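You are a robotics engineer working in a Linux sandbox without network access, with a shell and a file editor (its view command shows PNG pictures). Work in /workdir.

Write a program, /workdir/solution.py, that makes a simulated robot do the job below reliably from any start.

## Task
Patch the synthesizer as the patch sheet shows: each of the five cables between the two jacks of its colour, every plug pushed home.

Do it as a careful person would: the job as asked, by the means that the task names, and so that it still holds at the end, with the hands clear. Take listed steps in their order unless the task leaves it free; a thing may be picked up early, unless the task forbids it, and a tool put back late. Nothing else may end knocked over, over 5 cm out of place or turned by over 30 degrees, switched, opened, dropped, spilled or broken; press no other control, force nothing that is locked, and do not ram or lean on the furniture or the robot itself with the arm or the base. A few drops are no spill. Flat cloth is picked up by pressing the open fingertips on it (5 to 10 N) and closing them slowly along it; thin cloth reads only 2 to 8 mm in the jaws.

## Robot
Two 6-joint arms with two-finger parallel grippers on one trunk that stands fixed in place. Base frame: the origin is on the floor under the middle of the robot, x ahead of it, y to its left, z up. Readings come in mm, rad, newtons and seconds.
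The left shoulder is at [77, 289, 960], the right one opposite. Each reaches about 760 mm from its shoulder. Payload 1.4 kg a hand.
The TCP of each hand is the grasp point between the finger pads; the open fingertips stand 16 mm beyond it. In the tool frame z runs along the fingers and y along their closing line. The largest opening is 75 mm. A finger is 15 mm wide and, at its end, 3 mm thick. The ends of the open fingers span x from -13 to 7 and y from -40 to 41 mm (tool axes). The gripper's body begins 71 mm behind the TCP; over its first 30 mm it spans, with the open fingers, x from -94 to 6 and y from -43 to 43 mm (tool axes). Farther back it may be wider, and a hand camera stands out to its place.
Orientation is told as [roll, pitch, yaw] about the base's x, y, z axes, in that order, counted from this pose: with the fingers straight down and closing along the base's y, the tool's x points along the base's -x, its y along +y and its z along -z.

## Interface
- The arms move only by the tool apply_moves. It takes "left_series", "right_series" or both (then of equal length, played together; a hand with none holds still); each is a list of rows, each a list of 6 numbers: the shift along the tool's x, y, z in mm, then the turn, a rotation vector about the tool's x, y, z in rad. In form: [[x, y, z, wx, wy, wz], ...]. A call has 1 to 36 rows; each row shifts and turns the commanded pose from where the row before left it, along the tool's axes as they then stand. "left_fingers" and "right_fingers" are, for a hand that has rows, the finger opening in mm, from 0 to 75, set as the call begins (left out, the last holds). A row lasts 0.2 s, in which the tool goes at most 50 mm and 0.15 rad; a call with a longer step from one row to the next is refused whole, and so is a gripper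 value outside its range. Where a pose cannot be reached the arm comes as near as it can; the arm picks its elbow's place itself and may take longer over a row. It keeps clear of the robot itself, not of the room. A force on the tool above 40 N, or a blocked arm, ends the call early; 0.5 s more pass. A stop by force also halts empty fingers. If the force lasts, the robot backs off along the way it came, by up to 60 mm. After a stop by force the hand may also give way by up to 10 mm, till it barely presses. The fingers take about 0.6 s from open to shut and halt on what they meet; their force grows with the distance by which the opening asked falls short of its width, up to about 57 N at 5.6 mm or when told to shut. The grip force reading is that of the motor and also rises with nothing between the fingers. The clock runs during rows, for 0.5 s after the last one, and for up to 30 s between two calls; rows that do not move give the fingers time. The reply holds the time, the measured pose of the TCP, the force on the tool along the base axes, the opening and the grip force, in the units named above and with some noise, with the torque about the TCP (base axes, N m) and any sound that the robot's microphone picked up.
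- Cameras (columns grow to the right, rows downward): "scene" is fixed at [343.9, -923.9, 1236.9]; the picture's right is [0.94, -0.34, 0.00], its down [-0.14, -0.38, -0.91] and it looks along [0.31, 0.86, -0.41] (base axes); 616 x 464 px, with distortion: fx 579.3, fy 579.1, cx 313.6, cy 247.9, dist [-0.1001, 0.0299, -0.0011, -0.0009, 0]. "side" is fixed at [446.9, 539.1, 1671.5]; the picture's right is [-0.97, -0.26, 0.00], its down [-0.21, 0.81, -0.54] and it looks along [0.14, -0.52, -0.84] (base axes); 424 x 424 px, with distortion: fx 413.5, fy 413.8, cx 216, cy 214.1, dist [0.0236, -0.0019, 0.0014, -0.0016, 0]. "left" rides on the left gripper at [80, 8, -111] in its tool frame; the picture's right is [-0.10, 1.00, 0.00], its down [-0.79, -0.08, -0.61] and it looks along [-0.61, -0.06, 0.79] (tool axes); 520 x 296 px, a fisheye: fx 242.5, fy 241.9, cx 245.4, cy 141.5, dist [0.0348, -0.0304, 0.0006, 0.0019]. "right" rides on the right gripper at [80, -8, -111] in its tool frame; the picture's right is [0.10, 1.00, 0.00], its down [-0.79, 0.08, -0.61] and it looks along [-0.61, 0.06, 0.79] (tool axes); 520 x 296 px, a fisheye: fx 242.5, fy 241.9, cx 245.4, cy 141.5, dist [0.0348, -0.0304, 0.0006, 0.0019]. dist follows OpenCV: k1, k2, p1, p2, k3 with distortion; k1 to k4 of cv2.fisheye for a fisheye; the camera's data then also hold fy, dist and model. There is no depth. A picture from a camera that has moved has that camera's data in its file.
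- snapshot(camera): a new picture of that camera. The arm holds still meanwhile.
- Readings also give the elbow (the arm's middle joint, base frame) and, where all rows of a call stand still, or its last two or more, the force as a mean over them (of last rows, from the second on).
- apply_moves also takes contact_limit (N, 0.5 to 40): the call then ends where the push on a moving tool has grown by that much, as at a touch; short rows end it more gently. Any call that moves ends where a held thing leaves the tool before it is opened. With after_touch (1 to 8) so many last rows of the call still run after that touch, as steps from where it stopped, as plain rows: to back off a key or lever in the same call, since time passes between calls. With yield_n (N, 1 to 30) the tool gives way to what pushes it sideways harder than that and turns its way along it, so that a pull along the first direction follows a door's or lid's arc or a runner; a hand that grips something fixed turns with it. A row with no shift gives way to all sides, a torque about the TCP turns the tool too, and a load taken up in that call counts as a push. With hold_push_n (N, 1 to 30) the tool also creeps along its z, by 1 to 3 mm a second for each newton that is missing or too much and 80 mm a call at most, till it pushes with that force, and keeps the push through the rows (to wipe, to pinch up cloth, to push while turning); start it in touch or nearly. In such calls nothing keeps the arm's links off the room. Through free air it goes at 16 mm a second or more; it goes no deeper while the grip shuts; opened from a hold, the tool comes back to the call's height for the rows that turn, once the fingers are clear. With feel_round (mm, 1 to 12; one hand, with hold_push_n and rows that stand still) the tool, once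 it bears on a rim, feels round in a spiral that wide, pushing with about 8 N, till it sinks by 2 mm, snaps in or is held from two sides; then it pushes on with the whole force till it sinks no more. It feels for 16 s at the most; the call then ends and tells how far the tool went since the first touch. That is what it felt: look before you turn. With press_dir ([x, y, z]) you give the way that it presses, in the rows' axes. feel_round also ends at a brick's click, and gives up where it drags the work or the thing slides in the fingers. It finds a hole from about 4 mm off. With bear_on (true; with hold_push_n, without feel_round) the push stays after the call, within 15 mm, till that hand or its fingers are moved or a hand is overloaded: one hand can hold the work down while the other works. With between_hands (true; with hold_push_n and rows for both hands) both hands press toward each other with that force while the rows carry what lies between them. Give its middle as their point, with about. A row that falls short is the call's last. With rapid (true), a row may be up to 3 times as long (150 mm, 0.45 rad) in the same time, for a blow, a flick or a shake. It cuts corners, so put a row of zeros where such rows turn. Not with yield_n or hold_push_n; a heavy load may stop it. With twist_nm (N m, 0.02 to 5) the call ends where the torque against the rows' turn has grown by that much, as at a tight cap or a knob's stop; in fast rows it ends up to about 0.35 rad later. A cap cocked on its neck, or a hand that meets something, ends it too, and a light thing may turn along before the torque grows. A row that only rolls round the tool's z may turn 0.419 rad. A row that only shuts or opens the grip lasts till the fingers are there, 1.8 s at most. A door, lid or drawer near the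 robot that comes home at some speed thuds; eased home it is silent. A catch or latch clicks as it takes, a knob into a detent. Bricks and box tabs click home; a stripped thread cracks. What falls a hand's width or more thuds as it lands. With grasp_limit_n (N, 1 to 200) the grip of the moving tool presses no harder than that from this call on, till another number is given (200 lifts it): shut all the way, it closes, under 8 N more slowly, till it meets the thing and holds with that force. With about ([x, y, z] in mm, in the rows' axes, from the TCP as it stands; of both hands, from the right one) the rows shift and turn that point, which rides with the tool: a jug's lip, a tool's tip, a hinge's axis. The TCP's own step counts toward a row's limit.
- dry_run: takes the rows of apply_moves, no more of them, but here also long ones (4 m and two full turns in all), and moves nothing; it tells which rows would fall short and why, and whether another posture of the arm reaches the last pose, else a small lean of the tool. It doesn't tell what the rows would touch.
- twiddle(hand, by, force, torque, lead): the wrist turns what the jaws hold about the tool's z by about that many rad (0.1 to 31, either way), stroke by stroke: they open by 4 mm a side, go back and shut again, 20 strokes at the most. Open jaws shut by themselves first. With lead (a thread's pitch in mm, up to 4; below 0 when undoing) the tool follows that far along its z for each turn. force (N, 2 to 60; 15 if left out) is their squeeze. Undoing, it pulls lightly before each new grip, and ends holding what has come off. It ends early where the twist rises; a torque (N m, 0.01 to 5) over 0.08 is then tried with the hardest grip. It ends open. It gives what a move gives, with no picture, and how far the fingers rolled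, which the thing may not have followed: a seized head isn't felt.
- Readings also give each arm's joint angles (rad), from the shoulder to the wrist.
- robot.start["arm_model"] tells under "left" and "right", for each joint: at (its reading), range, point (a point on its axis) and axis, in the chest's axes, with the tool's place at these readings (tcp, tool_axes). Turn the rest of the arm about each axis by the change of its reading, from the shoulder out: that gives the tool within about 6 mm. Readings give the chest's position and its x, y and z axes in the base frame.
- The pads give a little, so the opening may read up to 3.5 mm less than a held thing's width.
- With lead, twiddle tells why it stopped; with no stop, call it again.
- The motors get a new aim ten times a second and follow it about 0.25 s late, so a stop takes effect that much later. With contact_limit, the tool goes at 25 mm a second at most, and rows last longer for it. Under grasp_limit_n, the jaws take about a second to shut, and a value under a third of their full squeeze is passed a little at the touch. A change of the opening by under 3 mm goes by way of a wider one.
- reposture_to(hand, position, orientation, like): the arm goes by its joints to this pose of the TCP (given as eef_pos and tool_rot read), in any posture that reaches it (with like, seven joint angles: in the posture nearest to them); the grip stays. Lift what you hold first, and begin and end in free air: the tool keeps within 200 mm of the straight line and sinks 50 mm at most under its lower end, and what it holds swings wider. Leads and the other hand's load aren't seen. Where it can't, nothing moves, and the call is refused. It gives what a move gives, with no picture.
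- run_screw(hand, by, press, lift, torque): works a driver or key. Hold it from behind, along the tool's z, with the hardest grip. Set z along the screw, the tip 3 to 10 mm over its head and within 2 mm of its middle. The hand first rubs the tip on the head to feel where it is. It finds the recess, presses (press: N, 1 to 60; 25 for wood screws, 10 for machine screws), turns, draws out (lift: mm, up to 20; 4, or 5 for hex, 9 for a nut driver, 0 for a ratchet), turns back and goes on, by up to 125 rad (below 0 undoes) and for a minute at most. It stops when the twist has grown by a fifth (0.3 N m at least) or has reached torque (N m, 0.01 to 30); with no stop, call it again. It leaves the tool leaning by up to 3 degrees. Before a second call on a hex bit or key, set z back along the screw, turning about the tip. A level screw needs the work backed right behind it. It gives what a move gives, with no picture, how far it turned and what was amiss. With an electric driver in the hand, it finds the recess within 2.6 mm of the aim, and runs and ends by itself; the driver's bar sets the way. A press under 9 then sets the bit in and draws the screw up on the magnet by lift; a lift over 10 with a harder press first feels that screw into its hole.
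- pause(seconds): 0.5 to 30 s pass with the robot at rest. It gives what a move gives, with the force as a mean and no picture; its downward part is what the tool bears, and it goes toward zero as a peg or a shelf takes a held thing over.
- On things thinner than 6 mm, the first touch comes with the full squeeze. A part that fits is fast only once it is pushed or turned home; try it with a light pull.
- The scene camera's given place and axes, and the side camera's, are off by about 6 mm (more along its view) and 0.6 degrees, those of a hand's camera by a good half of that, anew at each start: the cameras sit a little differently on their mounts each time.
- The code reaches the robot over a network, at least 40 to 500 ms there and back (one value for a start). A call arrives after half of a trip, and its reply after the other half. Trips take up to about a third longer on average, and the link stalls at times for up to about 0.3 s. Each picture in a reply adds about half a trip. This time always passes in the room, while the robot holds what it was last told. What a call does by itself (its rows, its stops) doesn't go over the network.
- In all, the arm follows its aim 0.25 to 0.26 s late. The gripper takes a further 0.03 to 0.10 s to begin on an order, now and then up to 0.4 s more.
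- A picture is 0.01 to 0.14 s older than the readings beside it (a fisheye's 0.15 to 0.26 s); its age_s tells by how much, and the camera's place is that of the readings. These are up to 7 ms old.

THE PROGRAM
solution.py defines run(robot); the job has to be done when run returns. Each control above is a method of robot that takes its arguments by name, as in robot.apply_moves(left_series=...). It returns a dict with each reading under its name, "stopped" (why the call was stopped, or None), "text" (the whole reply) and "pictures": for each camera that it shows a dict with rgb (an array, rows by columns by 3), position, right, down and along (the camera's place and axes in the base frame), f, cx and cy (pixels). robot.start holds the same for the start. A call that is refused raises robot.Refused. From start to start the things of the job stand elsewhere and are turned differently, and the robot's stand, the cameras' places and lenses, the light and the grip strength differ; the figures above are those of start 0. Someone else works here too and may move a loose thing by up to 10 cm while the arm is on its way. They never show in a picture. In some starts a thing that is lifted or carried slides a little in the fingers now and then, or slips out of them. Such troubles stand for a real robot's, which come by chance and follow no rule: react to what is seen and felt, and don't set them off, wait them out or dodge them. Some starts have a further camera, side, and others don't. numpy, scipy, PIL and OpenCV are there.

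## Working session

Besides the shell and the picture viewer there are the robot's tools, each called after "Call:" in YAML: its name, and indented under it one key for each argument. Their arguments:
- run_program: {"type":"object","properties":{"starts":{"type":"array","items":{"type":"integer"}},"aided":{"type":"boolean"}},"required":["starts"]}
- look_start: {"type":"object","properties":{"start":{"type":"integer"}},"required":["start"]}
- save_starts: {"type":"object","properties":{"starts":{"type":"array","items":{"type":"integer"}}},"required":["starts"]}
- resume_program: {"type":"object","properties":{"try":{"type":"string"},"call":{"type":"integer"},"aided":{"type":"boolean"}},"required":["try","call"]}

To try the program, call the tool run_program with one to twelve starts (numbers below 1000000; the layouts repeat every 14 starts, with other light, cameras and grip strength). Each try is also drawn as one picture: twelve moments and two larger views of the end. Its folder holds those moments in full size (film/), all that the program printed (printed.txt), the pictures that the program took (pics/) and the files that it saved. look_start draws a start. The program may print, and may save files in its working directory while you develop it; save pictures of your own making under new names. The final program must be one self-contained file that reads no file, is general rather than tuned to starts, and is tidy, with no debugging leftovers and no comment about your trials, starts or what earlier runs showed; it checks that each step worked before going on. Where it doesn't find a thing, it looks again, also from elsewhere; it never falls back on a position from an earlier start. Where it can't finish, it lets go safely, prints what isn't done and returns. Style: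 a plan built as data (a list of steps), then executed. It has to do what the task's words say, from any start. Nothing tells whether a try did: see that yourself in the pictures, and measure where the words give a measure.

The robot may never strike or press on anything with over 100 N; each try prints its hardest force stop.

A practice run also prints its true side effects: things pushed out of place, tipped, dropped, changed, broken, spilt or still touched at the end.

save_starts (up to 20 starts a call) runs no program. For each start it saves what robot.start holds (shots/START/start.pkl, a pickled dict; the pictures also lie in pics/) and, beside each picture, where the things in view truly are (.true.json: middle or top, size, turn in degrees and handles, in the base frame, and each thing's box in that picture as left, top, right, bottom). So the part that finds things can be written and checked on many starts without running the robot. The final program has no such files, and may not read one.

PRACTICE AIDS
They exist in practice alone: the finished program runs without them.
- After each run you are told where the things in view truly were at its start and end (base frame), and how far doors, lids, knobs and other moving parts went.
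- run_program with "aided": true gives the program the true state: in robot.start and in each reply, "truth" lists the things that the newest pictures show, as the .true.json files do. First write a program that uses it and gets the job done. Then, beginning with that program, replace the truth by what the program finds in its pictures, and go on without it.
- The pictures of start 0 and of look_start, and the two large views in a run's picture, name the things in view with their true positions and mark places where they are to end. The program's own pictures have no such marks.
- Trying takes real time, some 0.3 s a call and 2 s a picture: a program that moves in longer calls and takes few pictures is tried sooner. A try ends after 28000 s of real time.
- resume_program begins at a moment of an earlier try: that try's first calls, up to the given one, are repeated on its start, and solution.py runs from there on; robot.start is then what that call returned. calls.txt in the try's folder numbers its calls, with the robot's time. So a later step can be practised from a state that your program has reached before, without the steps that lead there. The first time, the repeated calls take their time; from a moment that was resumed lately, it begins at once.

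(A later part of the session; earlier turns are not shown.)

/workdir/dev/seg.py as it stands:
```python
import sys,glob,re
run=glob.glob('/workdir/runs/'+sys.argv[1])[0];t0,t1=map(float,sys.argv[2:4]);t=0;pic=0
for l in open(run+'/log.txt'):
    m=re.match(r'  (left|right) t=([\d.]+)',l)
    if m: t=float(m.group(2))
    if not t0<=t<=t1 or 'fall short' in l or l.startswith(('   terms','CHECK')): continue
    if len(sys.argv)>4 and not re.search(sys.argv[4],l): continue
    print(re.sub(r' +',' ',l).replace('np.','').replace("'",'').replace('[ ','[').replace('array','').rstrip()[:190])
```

```bash
cd /workdir; f() { python dev/seg.py 026_start$1 $2 $3 | grep -vE "^look|cheapest|^ (purple|red|yellow|green|blue) at" | cut -c1-175 | grep -vE "w=0.0 \{\} g=(3|4)[0-9]" ; echo; }; f 1012 1006 1110; f 1012 1355 1405; f 1012 1813 1871;  f 1017 817 866
```

```text
 right t=1011.6 rows=19 at=[376.1 -224.8 852.1] err=[-0.7 -2.4 -2. ] F=[-2.5 -0.2 0.6] w=0.0 {right_fingers: 0.0} g=33.8
[pic 77 right]
[pic 78 right]
[pic 79 right]
LYING purple [] TRUE []
[pic 80 left]
[pic 81 left]
LYING purple [] TRUE []
[pic 82 right]
[pic 83 right]
[pic 84 right]
LYING purple [[-60.1 -256.4 -41.6] head 122 rise 14 ev 1.6] TRUE []
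grasp right lean 60 roll -45 skew 0 bite 6.0 direct True cost 2.2 room 15.9 open 28.0 deeper 2.0 clutter 0/5
 right t=1090.0 rows=23 at=[429.8 -305.9 790.5] err=[0.2 -1.8 -0.9] F=[-0.2 0.4 0.4] w=27.9 {right_fingers: 28.0} g=0.1
[pic 85 right]
refit by [0.1 -2.4 0.4] turn 3 evidence 0.94 [1. 1. 0. 1.]
 right t=1092.8 rows=6 at=[453.3 -308.1 768.5] err=[0. -1.8 -0.2] F=[-1.1 0.3 0. ] w=27.9 {} g=0.1
 TEXT [stopped in row 7 (right hand): the force on the tool passed its limit at 40 N (the readings are from after the stop); the commanded pose is now the measured one]
 right t=1095.0 rows=7 at=[460.9 -307.5 766.3] err=[11.4 -3.4 14. ] F=[0. -0.1 0.9] w=27.9 {} g=0.0 stopped in row 7 (right hand): the force on the tool passed its limit at 40
set down off by [2.1 -2.1 3.2 -0.7 -1.2 -0.3]
 right t=1099.8 rows=7 at=[460.9 -307.2 766.6] err=[0. 0.3 0.3] F=[-0.1 0.2 -0.7] w=0.0 {grasp_limit_n: 10, right_fingers: 0.0} g=25.1
 right t=1101.9 rows=5 at=[460.9 -307.1 766.6] err=[0. 0.4 0.3] F=[-1.1 0.2 -0.6] w=27.9 {grasp_limit_n: 200, right_fingers: 28.0} g=0.0
 right t=1103.9 rows=5 at=[432.9 -310.8 793.1] err=[1.2 -0.6 1. ] F=[0.7 0.5 -1.8] w=27.9 {} g=0.0
TROUBLE the plugs body is not in the jaws (they read 0.0 mm)

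 right t=1359.7 rows=14 at=[376.5 28.6 855.2] err=[0. -0.3 1.1] F=[1.1 -0.8 1.1] w=0.0 {right_fingers: 0.0} g=38.3
[pic 99 right]
[pic 100 left]
LYING yellow [[-84.7 49.1 -25.4] head -37 rise 59 ev 1.8] TRUE []
grasp left lean 60 roll 75 skew -36 bite 6.0 direct True cost 7.8 room 4.1 open 34.0 deeper -2.0 clutter 0/0
 left t=1387.8 rows=22 at=[394.1 -17.1 805.8] err=[-2.5 1.2 1.8] F=[-0.6 2.1 1. ] w=33.9 {left_fingers: 34.0} g=0.1
[pic 101 left]
refit by [-7.6 -2.1 0. ] turn -2 evidence 0.94 [1. 1. 0. 1.]
 left t=1390.4 rows=5 at=[411.1 -8.1 786.3] err=[-1.9 0.5 -0.3] F=[-0.1 -1.3 -1.4] w=33.9 {} g=0.1
 left t=1392.3 rows=5 at=[417.8 -6.7 784.3] err=[-2.9 0.4 2.1] F=[-0.8 1.8 -0.1] w=33.9 {} g=0.1
set down off by [-1.5 -0. 2.2 0.4 -0.4 -0. ]
 left t=1396.4 rows=7 at=[418.6 -7.4 782.7] err=[-2.1 -0.4 0.5] F=[-1.8 0.7 1.7] w=0.0 {grasp_limit_n: 10, left_fingers: 0.0} g=28.4
 left t=1398.6 rows=5 at=[418.5 -7.5 782.8] err=[-2.2 -0.5 0.6] F=[0.5 0. -0.1] w=33.9 {grasp_limit_n: 200, left_fingers: 34.0} g=0.0
 left t=1400.5 rows=5 at=[385. -17.6 802.3] err=[-2.4 -0.8 -1.7] F=[0. -1.8 -0.2] w=33.9 {} g=0.0
TROUBLE the plugs body is not in the jaws (they read 0.0 mm)

 left t=1818.5 rows=19 at=[319.7 458.5 983.3] err=[-0.3 -1.5 -0.7] F=[-0.9 -1.2 -0.4] w=19.5 {} g=0.1
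[pic 129 right]
 left t=1838.2 rows=26 at=[374.1 27.3 854. ] err=[-2.7 -1.3 -0.1] F=[-1.4 1.7 0. ] w=0.0 {left_fingers: 0.0} g=38.8
[pic 130 left]
LYING yellow [[-88.3 38.5 -29.2] head 0 rise 58 ev 1.8] TRUE []
grasp left lean 75 roll 0 skew 0 bite 6.0 direct True cost 5.5 room 9.0 open 28.0 deeper -2.0 clutter 0/0
 left t=1851.9 rows=25 at=[396.4 -12.9 807.6] err=[-3.4 -0.3 -0.4] F=[-1.2 1.3 0.4] w=27.9 {left_fingers: 28.0} g=0.1
[pic 131 left]
refit by [-4.4 -1.1 1. ] turn 1 evidence 0.94 [1. 1. 0. 1.]
 left t=1854.5 rows=5 at=[411.4 -15.4 784.1] err=[-4.8 -1.8 -0.8] F=[-1.7 2. 1.4] w=27.9 {} g=0.1
 left t=1856.4 rows=5 at=[420.7 -12.7 778.9] err=[-4.6 -0.5 -0.5] F=[-1.3 1.3 0.6] w=27.9 {} g=0.0
set down off by [-1.2 0.7 -0.4 0.3 -0.4 -0.2]
 TEXT [stopped in row 5 (left hand): the held thing left the tool; the commanded pose is now the measured one]
 left t=1859.4 rows=7 at=[418.3 -16.3 778.5] err=[-7. -4.1 -0.9] F=[-0.7 -0.7 1.2] w=0.0 {grasp_limit_n: 10, left_fingers: 0.0} g=23.2 stopped in row 5 (left hand): the held t
TROUBLE the left arm was stopped: stopped in row 5 (left hand): the held thing left the tool; the commanded pose is now the measured one
 left t=1861.9 rows=2 at=[417.8 -16.7 778.6] err=[-0.2 -0. 0.1] F=[-0.5 1.8 1.3] w=0.0 {} g=23.8
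 left t=1864.0 rows=5 at=[417.5 -17.2 778.5] err=[-0.5 -0.5 0. ] F=[-0.7 -0.1 0.3] w=27.9 {grasp_limit_n: 200, left_fingers: 28.0} g=0.1
 left t=1865.9 rows=5 at=[403. -17.6 810.4] err=[-0.5 -0.8 -2. ] F=[1.3 -0.7 -1.2] w=27.9 {} g=0.1

 right t=817.0 rows=5 at=[437.2 -170.8 899.4] err=[1. 0.4 -0.7] F=[-0.4 0.2 -1.7] w=19.7 {} g=0.2
========= a purple plug into OUT jack 3
 right t=823.3 rows=15 at=[501.3 -520.8 859.7] err=[-0.2 -2.1 4.6] F=[0.9 -0.7 1. ] w=0.0 {right_fingers: 0.0} g=41.5
[pic 74 right]
[pic 75 right]
LYING purple [[-22.9 -131.6 17.1] head 150 rise 31 ev 1.3] TRUE []
grasp right lean 50 roll 0 skew -12 bite 6.0 direct True cost 10.0 room 7.3 open 30.0 deeper 7.0 clutter 75/858
 right t=842.6 rows=31 at=[490.6 -175.5 861.5] err=[-4.2 -4. 2.1] F=[-2.7 -0.4 0.6] w=29.9 {right_fingers: 30.0} g=0.0
[pic 76 right]
refit by [-14.1 -2.9 3.5] turn -28 evidence 0.45 [0.6 1. 0.3 1. ]
 right t=844.8 rows=7 at=[485.8 -177.4 835.3] err=[-1.1 -1. 3.6] F=[-3.7 0.5 3.6] w=29.9 {} g=0.0
 right t=846.4 rows=5 at=[489.4 -176.2 827.5] err=[1.6 0.2 3.7] F=[-1.6 -0.8 2.4] w=29.9 {} g=0.2
set down off by [2.3 0.9 3.8 0.1 -0.3 0.3]
 right t=849.8 rows=7 at=[487.5 -178.4 828.3] err=[-0.3 -1.9 4.5] F=[-0.1 1.5 7.1] w=12.6 {grasp_limit_n: 10, right_fingers: 0.0} g=7.6
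 right t=851.4 rows=5 at=[484.1 -173.2 863.1] err=[-1.7 0.4 -0.4] F=[0.7 -0.3 -2.3] w=10.2 {grasp_limit_n: 200} g=51.3
mouth turn 0.0 1.2470371989137508
 TEXT [heard: pop]
 right t=855.3 rows=14 at=[454.1 -179.7 1008.4] err=[-1.2 2.1 -1.6] F=[0.9 1.6 0.2] w=10.2 {} g=51.8
 right t=862.4 rows=31 at=[520.2 -23.4 1007.2] err=[-1.1 -0.9 -2.8] F=[2. 1.7 0.4] w=3.4 {} g=15.9
 right t=865.0 rows=9 at=[526.9 -19.5 874.1] err=[5.8 3.3 4.5] F=[-0.2 0.1 1.7] w=3.7 {} g=16.4
TROUBLE the plug has slipped
```

```bash
cd /workdir; f() { python dev/seg.py 026_start$1 $2 $3 | grep -vE "^look|cheapest|^ (purple|red|yellow|green|blue) at" | cut -c1-175 | grep -vE "w=0.0 \{\} g=(3|4)[0-9]" ; echo; }; f 1017 900 1003; f 1017 1370 1421; f 1034 1425 1457; f 1034 2002 2146; f 1020 1408 1456
```

```text
[pic 80 right]
gap (IN, 5) 11.0 evidence -2.19 of 4
gap (OUT, 3) 0.9 evidence 2.17 of 4
gap (OUT, 4) 0.3 evidence 2.21 of 4
POPPED [(IN, 5)] {(IN, 3): float64(-0.9360676912857571), (IN, 4): float64(0.08820713899774546), (IN, 5): 99.0, (OUT, 3): float64(0.9434458567873207), (OUT, 4): float64(0.33617
========= a purple plug into OUT jack 3
[pic 81 right]
[pic 82 left]
[pic 83 right]
LYING purple [[26. 10.1 9.9] head -49 rise 18 ev 1.8] TRUE []
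grasp right lean 75 roll 30 skew -12 bite 6.0 direct True cost 10.1 room 9.7 open 30.0 deeper 2.0 clutter 14/823
brushing route 24
 right t=945.9 rows=22 at=[539.3 -50.2 858.1] err=[4.2 -0.4 7.1] F=[0.2 -0.2 2.4] w=29.9 {right_fingers: 30.0} g=0.1
[pic 84 right]
refit by [-2.2 2.2 1.7] turn 10 evidence 0.55 [1. 1. 0.3 1. ]
 right t=947.9 rows=6 at=[549.9 -39.5 832.3] err=[3.1 0.2 7.4] F=[-2.5 -1.1 5.5] w=29.9 {} g=0.0
 right t=949.3 rows=4 at=[551.5 -36.6 826.8] err=[3.6 1.2 8.8] F=[-1. -1.1 7.3] w=29.9 {} g=0.2
set down off by [1.3 1. 9. 1.4 -0.9 -0.3]
 right t=952.9 rows=7 at=[550.8 -38.7 822.4] err=[2.8 -0.9 4.4] F=[-2.5 -1.3 2.8] w=0.0 {grasp_limit_n: 10, right_fingers: 0.0} g=4.1
 right t=954.7 rows=5 at=[554. -36.5 823.7] err=[6.1 1.3 5.6] F=[-0.9 -0.3 2.4] w=29.9 {grasp_limit_n: 200, right_fingers: 30.0} g=0.0
 right t=956.2 rows=5 at=[535. -48.3 850.2] err=[1.7 -0.7 -2.6] F=[2.5 1.2 0.1] w=29.9 {} g=0.0
TROUBLE the plugs body is not in the jaws (they read 0.0 mm)
brushing route 21
 right t=961.2 rows=19 at=[321.3 -460.1 983.3] err=[1.3 -0.1 -1.7] F=[-0.8 0.1 0.3] w=29.9 {} g=0.1
========= a purple plug into OUT jack 3
 right t=967.3 rows=23 at=[402.9 -8.1 856.9] err=[1.5 -1.7 1.8] F=[-1.3 -2.6 0.1] w=0.0 {right_fingers: 0.0} g=42.0
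[pic 85 right]
[pic 86 left]
LYING purple [[8.8 -6.7 6.2] head -42 rise 0 ev 1.7] TRUE []
grasp left lean 120 roll -30 skew 36 bite 1.9 direct False cost 22.9 room 3.9 open 34.0 deeper 0.0 clutter 116/882
relay left at [-115.8 11.8 102. ] back [0.7 0.6 0.4] to 60 helper lean 135 turn 90 q [-51. 27. 143. -75. 39. -66.] [-25. 25. 114. -11. -37. -54.] [24. 16. 138. -40. 31. 10.] c
 left t=992.4 rows=8 at=[514.8 -28.3 845.1] err=[-2.3 2.6 -0.5] F=[1.5 -1. -0.9] w=34.0 {left_fingers: 34.0} g=0.1
[pic 87 left]
refit by [-0.1 -2.6 2.2] turn 0 evidence 0.32 [1. 0.9 0.2 0.8]
 left t=994.4 rows=6 at=[529. -49.6 826.6] err=[-2.6 1.1 5.8] F=[-2.9 3.8 4.6] w=33.7 {} g=0.0
 left t=996.4 rows=7 at=[533.3 -55.8 820.9] err=[2. -5.9 16.9] F=[-8. 8. 13.9] w=33.0 {} g=0.1
set down off by [-2.5 -1.3 5.7 -1.1 0.9 -1.1]
 left t=999.9 rows=7 at=[537.3 -53.7 813.9] err=[5.9 -3.8 10. ] F=[-1.7 0.4 2.4] w=6.5 {grasp_limit_n: 10, left_fingers: 0.0} g=7.7
 left t=1001.7 rows=5 at=[537.8 -56.5 816.8] err=[6.4 -6.6 13. ] F=[-4. 3. 8.7] w=31.6 {grasp_limit_n: 200, left_fingers: 34.0} g=0.1

 right t=1377.1 rows=28 at=[393.5 -71.5 857.9] err=[-0.9 -3.7 2.8] F=[-3. -2.8 0.5] w=0.0 {right_fingers: 0.0} g=41.4
[pic 116 right]
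[pic 117 left]
LYING purple [[-27.5 -9.4 10. ] head 131 rise 14 ev 1.7] TRUE []
grasp right lean 70 roll -20 skew -36 bite 6.0 direct True cost 8.5 room 11.5 open 34.0 deeper 2.0 clutter 15/664
brushing route 10
 right t=1409.0 rows=25 at=[483.3 -52.3 858.3] err=[1.9 -4.2 4.7] F=[1.2 0.5 0.5] w=34.0 {right_fingers: 34.0} g=0.0
[pic 118 right]
refit by [-0.6 0.1 0.9] turn -1 evidence 0.64 [0.6 0.9 0. 1. ]
 right t=1411.0 rows=6 at=[493.8 -55.3 830.6] err=[2.3 -4.6 6.1] F=[-2.8 -1.3 -0.6] w=34.0 {} g=0.0
 right t=1412.6 rows=5 at=[494.7 -51.2 822.9] err=[2.2 -3.1 5.9] F=[-0.8 -1.5 0.5] w=34.0 {} g=0.1
set down off by [0.6 0. 6.1 -0.3 -0.7 0. ]
 right t=1416.4 rows=7 at=[495. -50. 821.9] err=[2.5 -1.9 4.9] F=[1.1 0.2 0.7] w=0.0 {grasp_limit_n: 10, right_fingers: 0.0} g=41.7
 right t=1418.2 rows=5 at=[494.9 -49.9 821.7] err=[2.4 -1.9 4.7] F=[0.3 0.1 -0.3] w=34.0 {grasp_limit_n: 200, right_fingers: 34.0} g=0.0
 right t=1419.8 rows=5 at=[483.5 -52.8 856. ] err=[2.4 -4.2 1.2] F=[3.1 2.2 -1. ] w=34.0 {} g=0.0
TROUBLE the plugs body is not in the jaws (they read 0.0 mm)
brushing route 10

 right t=1433.6 rows=29 at=[584.7 -303.3 857.4] err=[3.6 -0.8 0.9] F=[-1.6 0.1 -0.5] w=0.0 {right_fingers: 0.0} g=42.1
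[pic 116 right]
[pic 117 right]
LYING purple [[-66. -340.8 -45.5] head 34 rise -0 ev 1.4] TRUE []
grasp right lean 70 roll -15 skew 24 bite 3.8 direct True cost 5.8 room 20.4 open 32.0 deeper 0.0 clutter 5/64
 right t=1444.8 rows=12 at=[646.9 -364.6 801.9] err=[1. -1.3 1.6] F=[-3.8 -1.1 0.6] w=32.0 {right_fingers: 32.0} g=0.1
[pic 118 right]
refit by [-1.2 -2.2 0.7] turn -6 evidence 0.94 [1. 1. 0. 1.]
 right t=1447.1 rows=6 at=[660.4 -375.1 774.6] err=[4.3 -1.1 3.6] F=[-4.4 -0.4 1.7] w=32.0 {} g=0.0
 right t=1449.2 rows=7 at=[663.3 -378.9 772.5] err=[12.3 -5.3 17.4] F=[-3.7 2. 9.7] w=31.8 {} g=0.0
set down off by [4.9 -2.4 8.5 -1.3 -1.5 0.1]
 right t=1452.7 rows=7 at=[660.5 -378.8 763.8] err=[9.6 -5.3 8.5] F=[1.4 0.9 3.1] w=0.0 {grasp_limit_n: 10, right_fingers: 0.0} g=41.7
 right t=1454.7 rows=5 at=[666.6 -378.5 767.1] err=[15.6 -5. 12.1] F=[-0.4 -0.7 4.3] w=31.7 {grasp_limit_n: 200, right_fingers: 32.0} g=0.1
 right t=1456.3 rows=5 at=[648.8 -366.4 798.2] err=[1.7 -2.1 -2.2] F=[-1.1 0.2 -1. ] w=32.0 {} g=0.0
TROUBLE the plugs body is not in the jaws (they read 0.0 mm)

 left t=2002.2 rows=22 at=[315.3 458.6 983.7] err=[-4.7 -1.4 -2.9] F=[-1.5 0.3 -0.3] w=19.7 {} g=0.0
========= a red plug into IN jack 3
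 left t=2008.3 rows=24 at=[236.4 93.3 856.1] err=[-2.9 2.4 -0.5] F=[0.5 -0.5 0.4] w=0.0 {left_fingers: 0.0} g=42.1
[pic 153 left]
[pic 154 left]
LYING red [] TRUE []
[pic 155 left]
[pic 156 left]
[pic 157 left]
LYING red [[45.8 183.6 -24.9] head -47 rise 60 ev 2.8] TRUE []
grasp left lean 65 roll -45 skew 0 bite 6.0 direct True cost 6.0 room 5.5 open 28.0 deeper -2.0 clutter 0/1
brushing route 11
 left t=2048.2 rows=15 at=[350.8 99.9 813.8] err=[-2.5 -0.2 -0.3] F=[0.1 0.7 1. ] w=28.0 {left_fingers: 28.0} g=0.0
[pic 158 left]
refit by [-6.2 8.8 0.3] turn -5 evidence 0.84 [1. 1. 0. 0.8]
 left t=2050.2 rows=5 at=[356.4 89.4 790.8] err=[-2.6 1.1 -1.8] F=[0.6 0.2 1.1] w=28.0 {} g=0.1
 left t=2051.9 rows=5 at=[357.2 83. 785.6] err=[-5.4 1. -1.4] F=[-0.4 0.9 0.9] w=28.0 {} g=0.0
set down off by [-3.5 0.2 -1.3 0. -0.2 -0.2]
 left t=2055.5 rows=7 at=[358.5 81.9 785.8] err=[-4.1 -0.1 -1.1] F=[0.5 -0.2 0.3] w=0.0 {grasp_limit_n: 10, left_fingers: 0.0} g=29.6
 left t=2057.4 rows=5 at=[358.3 82.1 785.7] err=[-4.3 0.1 -1.2] F=[-0.9 0.1 0.3] w=28.0 {grasp_limit_n: 200, left_fingers: 28.0} g=0.0
 left t=2059.1 rows=5 at=[350.7 109.9 813.6] err=[-0.9 0. -1.4] F=[0.2 -0.9 -0.8] w=28.0 {} g=0.2
TROUBLE the plugs body is not in the jaws (they read 0.0 mm)
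 left t=2063.8 rows=18 at=[316.6 457.5 985.1] err=[-3.4 -2.4 -1.6] F=[-0.8 0.1 0.6] w=28.0 {} g=0.1
========= a red plug into IN jack 3
 left t=2071.0 rows=28 at=[274.8 66.8 857. ] err=[-4. 0.3 0.4] F=[0.6 0.3 0. ] w=0.0 {left_fingers: 0.0} g=41.4
[pic 159 left]
[pic 160 left]
LYING red [] TRUE []
[pic 161 left]
[pic 162 left]
LYING red [[50.7 177. -18. ] head 118 rise -63 ev 1.8] TRUE []
grasp right lean 140 roll 15 skew -12 bite 6.0 direct False cost 14.7 room 2.0 open 30.0 deeper 2.0 clutter 0/13
relay right at [-96.1 114.9 197.6] back [0.2 -1. -0.1] to 60 helper lean 120 turn -150 q [50. -32. 161. -22. -42. 92.] [6. 12. 119. 29. 73. 33.] [-34. 21. 120. -30. -57. -72.]
TROUBLE the right arm finds no free way
========= a red plug into IN jack 3
[pic 163 left]
[pic 164 left]
LYING red [[48.5 182.8 -23.2] head -49 rise 62 ev 1.8] TRUE []
grasp left lean 65 roll -45 skew 0 bite 6.0 direct True cost 6.1 room 4.9 open 28.0 deeper -2.0 clutter 0/1
brushing route 15
 left t=2132.6 rows=15 at=[352.5 102.3 816.3] err=[-2.5 0.2 1.4] F=[-0.9 0.3 1.4] w=28.0 {left_fingers: 28.0} g=0.0
[pic 165 left]
refit by [-7.8 7.9 -1.4] turn 13 evidence 0.87 [1. 1. 0. 0.9]
 left t=2134.7 rows=5 at=[351.8 86.9 791. ] err=[-1.8 -0.1 -0.4] F=[-1.1 0.2 1.6] w=28.0 {} g=0.0
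 left t=2136.4 rows=5 at=[355.3 82.8 785.9] err=[-3.6 0.2 -0.3] F=[-1.8 0.6 0.9] w=28.0 {} g=0.1
set down off by [-2.4 0.2 -0.3 0. 0. -0.4]
 left t=2139.9 rows=7 at=[356.6 82.3 786.4] err=[-2.3 -0.3 0.2] F=[-0.9 -0.4 0.1] w=0.0 {grasp_limit_n: 10, left_fingers: 0.0} g=33.2
 left t=2141.8 rows=5 at=[356.7 82.5 786.3] err=[-2.2 -0.1 0.1] F=[-0.6 0.3 0.3] w=28.0 {grasp_limit_n: 200, left_fingers: 28.0} g=0.1
 left t=2143.6 rows=5 at=[336.6 105.1 810.5] err=[-0.5 0. -1.6] F=[1.7 -1.8 -1. ] w=28.0 {} g=0.2
TROUBLE the plugs body is not in the jaws (they read 0.0 mm)

 left t=1415.5 rows=30 at=[211.3 127.3 860. ] err=[-1.7 1.1 3. ] F=[1.8 -1.2 -0.2] w=0.0 {left_fingers: 0.0} g=36.5
[pic 94 left]
[pic 95 left]
[pic 96 left]
LYING red [[31.1 186.4 -45.3] head -19 rise 0 ev 1.6] TRUE []
grasp right lean -120 roll 15 skew -36 bite 4.0 direct False cost 22.6 room 0.1 open 26.0 deeper -2.0 clutter 1/62
stage right at [37. 312. -35.9] heading -105 rise -35 roll 0 lean -120 room 60 cost 5.9
TROUBLE the right arm finds no free way
========= a red plug into IN jack 3
```

```bash
cd /workdir; wc -l src/*.py; cat src/c_arm.py
```

```text
   158 src/a_geo.py
   266 src/b_cam.py
   201 src/c_arm.py
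   428 src/d_world.py
    47 src/e_sheet.py
   258 src/e_sight.py
    83 src/e_upright.py
   512 src/f_plan.py
   801 src/g_work.py
   115 src/z_run.py
  2869 total

# ---------------------------------------------------------------- arms

# What is unknown about an arm: six joint offsets, the camera's seat (six numbers), the sag of three joints,
# and a shift of the whole arm.
ARM_SPREAD = np.r_[rad([.4, .4, .3, 3.2, 3.2, 3.2]), [3.] * 3, [rad(.35)] * 3, [rad(.35)] * 3, [2.5] * 3]
ZEROED_AT = np.array([0, .4, 1.5, np.pi - 1.9, 0, 0])  # the posture in which the offsets do not shift the tool
PLAY = np.diag([.6] * 3 + [rad(.2)] * 3) ** 2
STIFFNESS = 1000 * np.array([250., 400., 250., 14., 17., 17.])  # of the joints, in N mm a rad
STILL, FULL_GRIP = [0.] * 6, 200


def tool_reading(reply, hand):
    turn = Rotation.from_euler("xyz", reply[hand + "_tool_rot"]).as_matrix()
    return Pose(reply[hand + "_eef_pos"], turn @ DOWN_POSE)


def sagged(q, errors):
    """The true joint angles behind the read ones."""
    lean = np.sin(np.cumsum(q[1:4]))
    load = np.array([lean @ [1, .7, .3], lean @ [0, .7, .3], lean[2]])
    return q + errors[:6] + np.r_[0, errors[12:15] * load, 0, 0]


def arm_shift(errors):
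    wrist = np.r_[0, 0, 0, errors[3:6]]
    return forward("left", ZEROED_AT)[0].p - forward("left", ZEROED_AT + wrist)[0].p + errors[15:]


def between(a, b, step=35., turn=0.11):
    """Poses from a (left out) straight to b."""
    d = b.minus(a)
    n = max(1, int(np.ceil(max(norm(d[:3]) / step, norm(d[3:]) / turn))))
    return [a.nudged(d * (i + 1) / n) for i in range(n)]


class Ear:
    """Keeps the time, and counts the plugs that are home by their sounds: a snap in, a pop out."""

    def __init__(self):
        self.snaps, self.home, self.time = 0, 0, 0.

    def listen(self, reply):
        self.time = reply.get("t") or self.time
        for line in reply["text"].splitlines():
            if line.startswith("heard"):
                self.snaps += line.count("snap")
                self.home += line.count("snap") - line.count("pop")
        return reply


class Arm:
    """One arm, moved in true poses: its joint errors are learnt from where its camera sees the panel."""

    def __init__(self, robot, hand, ear, make_way):
        self.robot, self.hand, self.ear, self.make_way = robot, hand, ear, make_way
        self.sightings = []
        self.believe(np.zeros(len(ARM_SPREAD)))
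        self.read(robot.start)
        self.lens = View(hand, robot.start["pictures"][hand])
        self.mount = self.reading.inv() @ self.lens.given
        self.reset_command()

    def believe(self, errors):
        self.errors, self.shift = errors, arm_shift(errors)

    def read(self, reply):
        hand = self.hand
        self.angles = j = [float(angle) for angle in reply[hand + "_joint angles"]]
        mirror = -1 if hand == "left" else 1
        self.q = np.array([mirror * j[0], j[1], j[3], j[4], mirror * (np.pi / 2 - j[5]), mirror * j[6]])
        self.reading = tool_reading(reply, hand)
        self.force = np.array(reply[hand + "_ft_force"], float)
        self.opening = reply[hand + "_gripper_width"]

    def reset_command(self):
        """Make the place where the hand is its command, from which the next rows count."""
        self.command = self.reading
        turn = Rotation.from_matrix(self.reading.R @ DOWN_POSE.T).as_euler("xyz")
        with contextlib.suppress(self.robot.Refused):
            self.read(self.ear.listen(self.robot.reposture_to(
                hand=self.hand, position=self.reading.p.tolist(), orientation=turn.tolist(), like=self.angles)))

    def true_pose(self, q, reading, errors, shift):
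        return (forward(self.hand, sagged(q, errors))[0] @ forward(self.hand, q)[0].inv() @ reading).shifted(shift)

    @property
    def pose(self):
        return self.true_pose(self.q, self.reading, self.errors, self.shift)

    @property
    def aim(self):
        """The true pose that the present command stands for."""
        return self.true_pose(self.q, self.command, self.errors, self.shift)

    @property
    def camera(self):
        """The camera's pose in the tool frame."""
        return self.mount.nudged(self.errors[6:12])

    def joints(self, pose, spare=3., margin=0.03):
        """The joint readings that put the tool at this true pose; None where it is out of reach."""
        model, left_over = inverse(self.hand, pose.shifted(-self.shift))
        if model is None or left_over < spare:
            return None
        real, left_over = inverse(self.hand, pose)
        if left_over < spare or not within_range(real, margin):
            return None
        q = 2 * model - sagged(model, self.errors)
        q += model - sagged(q, self.errors)
        return q if within_range(q, margin) and q[2] > 0.24 + 3 * margin else None

    def misfit(self, errors, drift=Pose()):
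        """How far the pictures disagree with these errors, in units of their uncertainty, if the panel drifts so."""
        camera, shift = self.mount.nudged(errors[6:12]), arm_shift(errors)
        return np.concatenate([errors / ARM_SPREAD] + [
            weight @ ((drift @ panel).inv() @ self.true_pose(q, reading, errors, shift) @ camera).minus(seen)
            for q, reading, panel, seen, weight in self.sightings])

    def add_sighting(self, panel, seen, info):
        """Learn from a picture that was taken from the pose seen in the panel frame."""
        weight = np.linalg.cholesky(np.linalg.inv(np.linalg.inv(info + 1e-4 * np.eye(6)) + PLAY)).T
        self.sightings = self.sightings[:6] + self.sightings[6:][-14:] + [[self.q, self.reading, panel, seen, weight]]
        self.believe(ARM_SPREAD * least_squares(lambda z: self.misfit(z * ARM_SPREAD), self.errors / ARM_SPREAD,
                                                loss="soft_l1", f_scale=2, max_nfev=4).x)

    def rows(self, commands):
        """The rows that lead from the present command through these."""
        return [[float(v) for v in np.r_[(b.p - a.p) @ a.R, rotvec(a.R.T @ b.R)]]
                for a, b in zip([self.command] + commands, commands)]

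    def commands(self, poses):
        """The commands, a row apart, that take the tool through these true poses."""
        commands = [self.command]
        for pose in poses:
            q = self.joints(pose, -3, -.02)
            if q is None:
                raise Trouble(f"the {self.hand} arm cannot reach its way")
            commands += between(commands[-1], forward(self.hand, q)[0], 48, 0.145)
        return commands[1:]

    def objection(self, poses):
        """What the robot itself has against this way; empty if nothing."""
        commands = self.commands(poses)
        rows = self.rows(commands[::-1 - len(commands) // 36][::-1])
        try:
            text = self.ear.listen(self.robot.dry_run(**{self.hand + "_series": rows}))["text"]
        except self.robot.Refused:
            return ""
        return text if "fall short" in text else ""

    def play(self, poses, fingers=None, rest=1, **options):
        """Go through these true poses, a row each, and stand still for some more."""
        if poses:
            self.make_way(self, poses)
        commands = self.commands(poses)
        rows = self.rows(commands) + [STILL] * rest
        options.update({} if fingers is None else {self.hand + "_fingers": float(fingers)})
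        for first in range(0, len(rows), 36):
            try:
                reply = self.robot.apply_moves(**{self.hand + "_series": rows[first:first + 36]}, **options)
            except self.robot.Refused as refusal:
                self.reset_command()
                raise Trouble(f"a move was refused: {refusal}")
            self.read(self.ear.listen(reply))
            log(f"  {self.hand} t={reply['t']} rows={len(rows)} at={self.pose.p} err={self.reading.p - ([self.command] + commands)[-1].p} F={self.force} w={self.opening} {options} g={reply[self.hand + '_grip_force']} {reply['stopped'] or ''}")  # DEV
            if reply["stopped"] or "out of reach" in reply["text"]:
                self.reset_command()
                raise Trouble(f"the {self.hand} arm was stopped: {reply['stopped'] or 'out of reach'}")
        self.command = commands[-1] if commands else self.command

    def follow(self, poses, step, **options):
        """Go through these poses in steps of at most this length."""
        self.play([pose for a, b in zip([self.aim] + poses, poses) for pose in between(a, b, step)], **options)

    def line(self, target, step=35., **options):
        self.follow([target], step, **options)

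    def grip(self, opening, limit=FULL_GRIP):
        self.play([], fingers=opening, rest=5 + 2 * (limit < FULL_GRIP), grasp_limit_n=limit)

    def approach(self, target, way, tolerance, trim=0.):
        """Come to a pose, always along the same way, till it is met. Gives the shift that the command needs."""
        for _ in range(3):
            lead_in = between(self.aim, target.shifted(trim + 12 * way), 15)
            self.play(lead_in + [target.shifted(trim + d * way) for d in (8, 5, 2, 0)], rest=2)
            error = target.p - self.pose.p
            trim = trim + .8 * error
            if norm(error - way * (error @ way)) < tolerance:
                break
        return trim

    def pressing(self, pose, point, force):
        """The pose to command so that the soft joints, at this pose, press a point of the tool straight down."""
        q = inverse(self.hand, pose)[0]
        if q is None:
            raise Trouble(f"the {self.hand} arm cannot reach its way")
        heights = [(forward(self.hand, q + d)[0] @ point)[2] for d in np.vstack([np.zeros(6), 1e-4 * np.eye(6)])]
        bend = -force * (np.array(heights[1:]) - heights[0]) / 1e-4 / STIFFNESS
        poses = (forward(self.hand, q + share * bend)[0] for share in (1, .7, .4))
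        return next((bent for bent in poses if self.joints(bent, 0, 0) is not None), pose)
```

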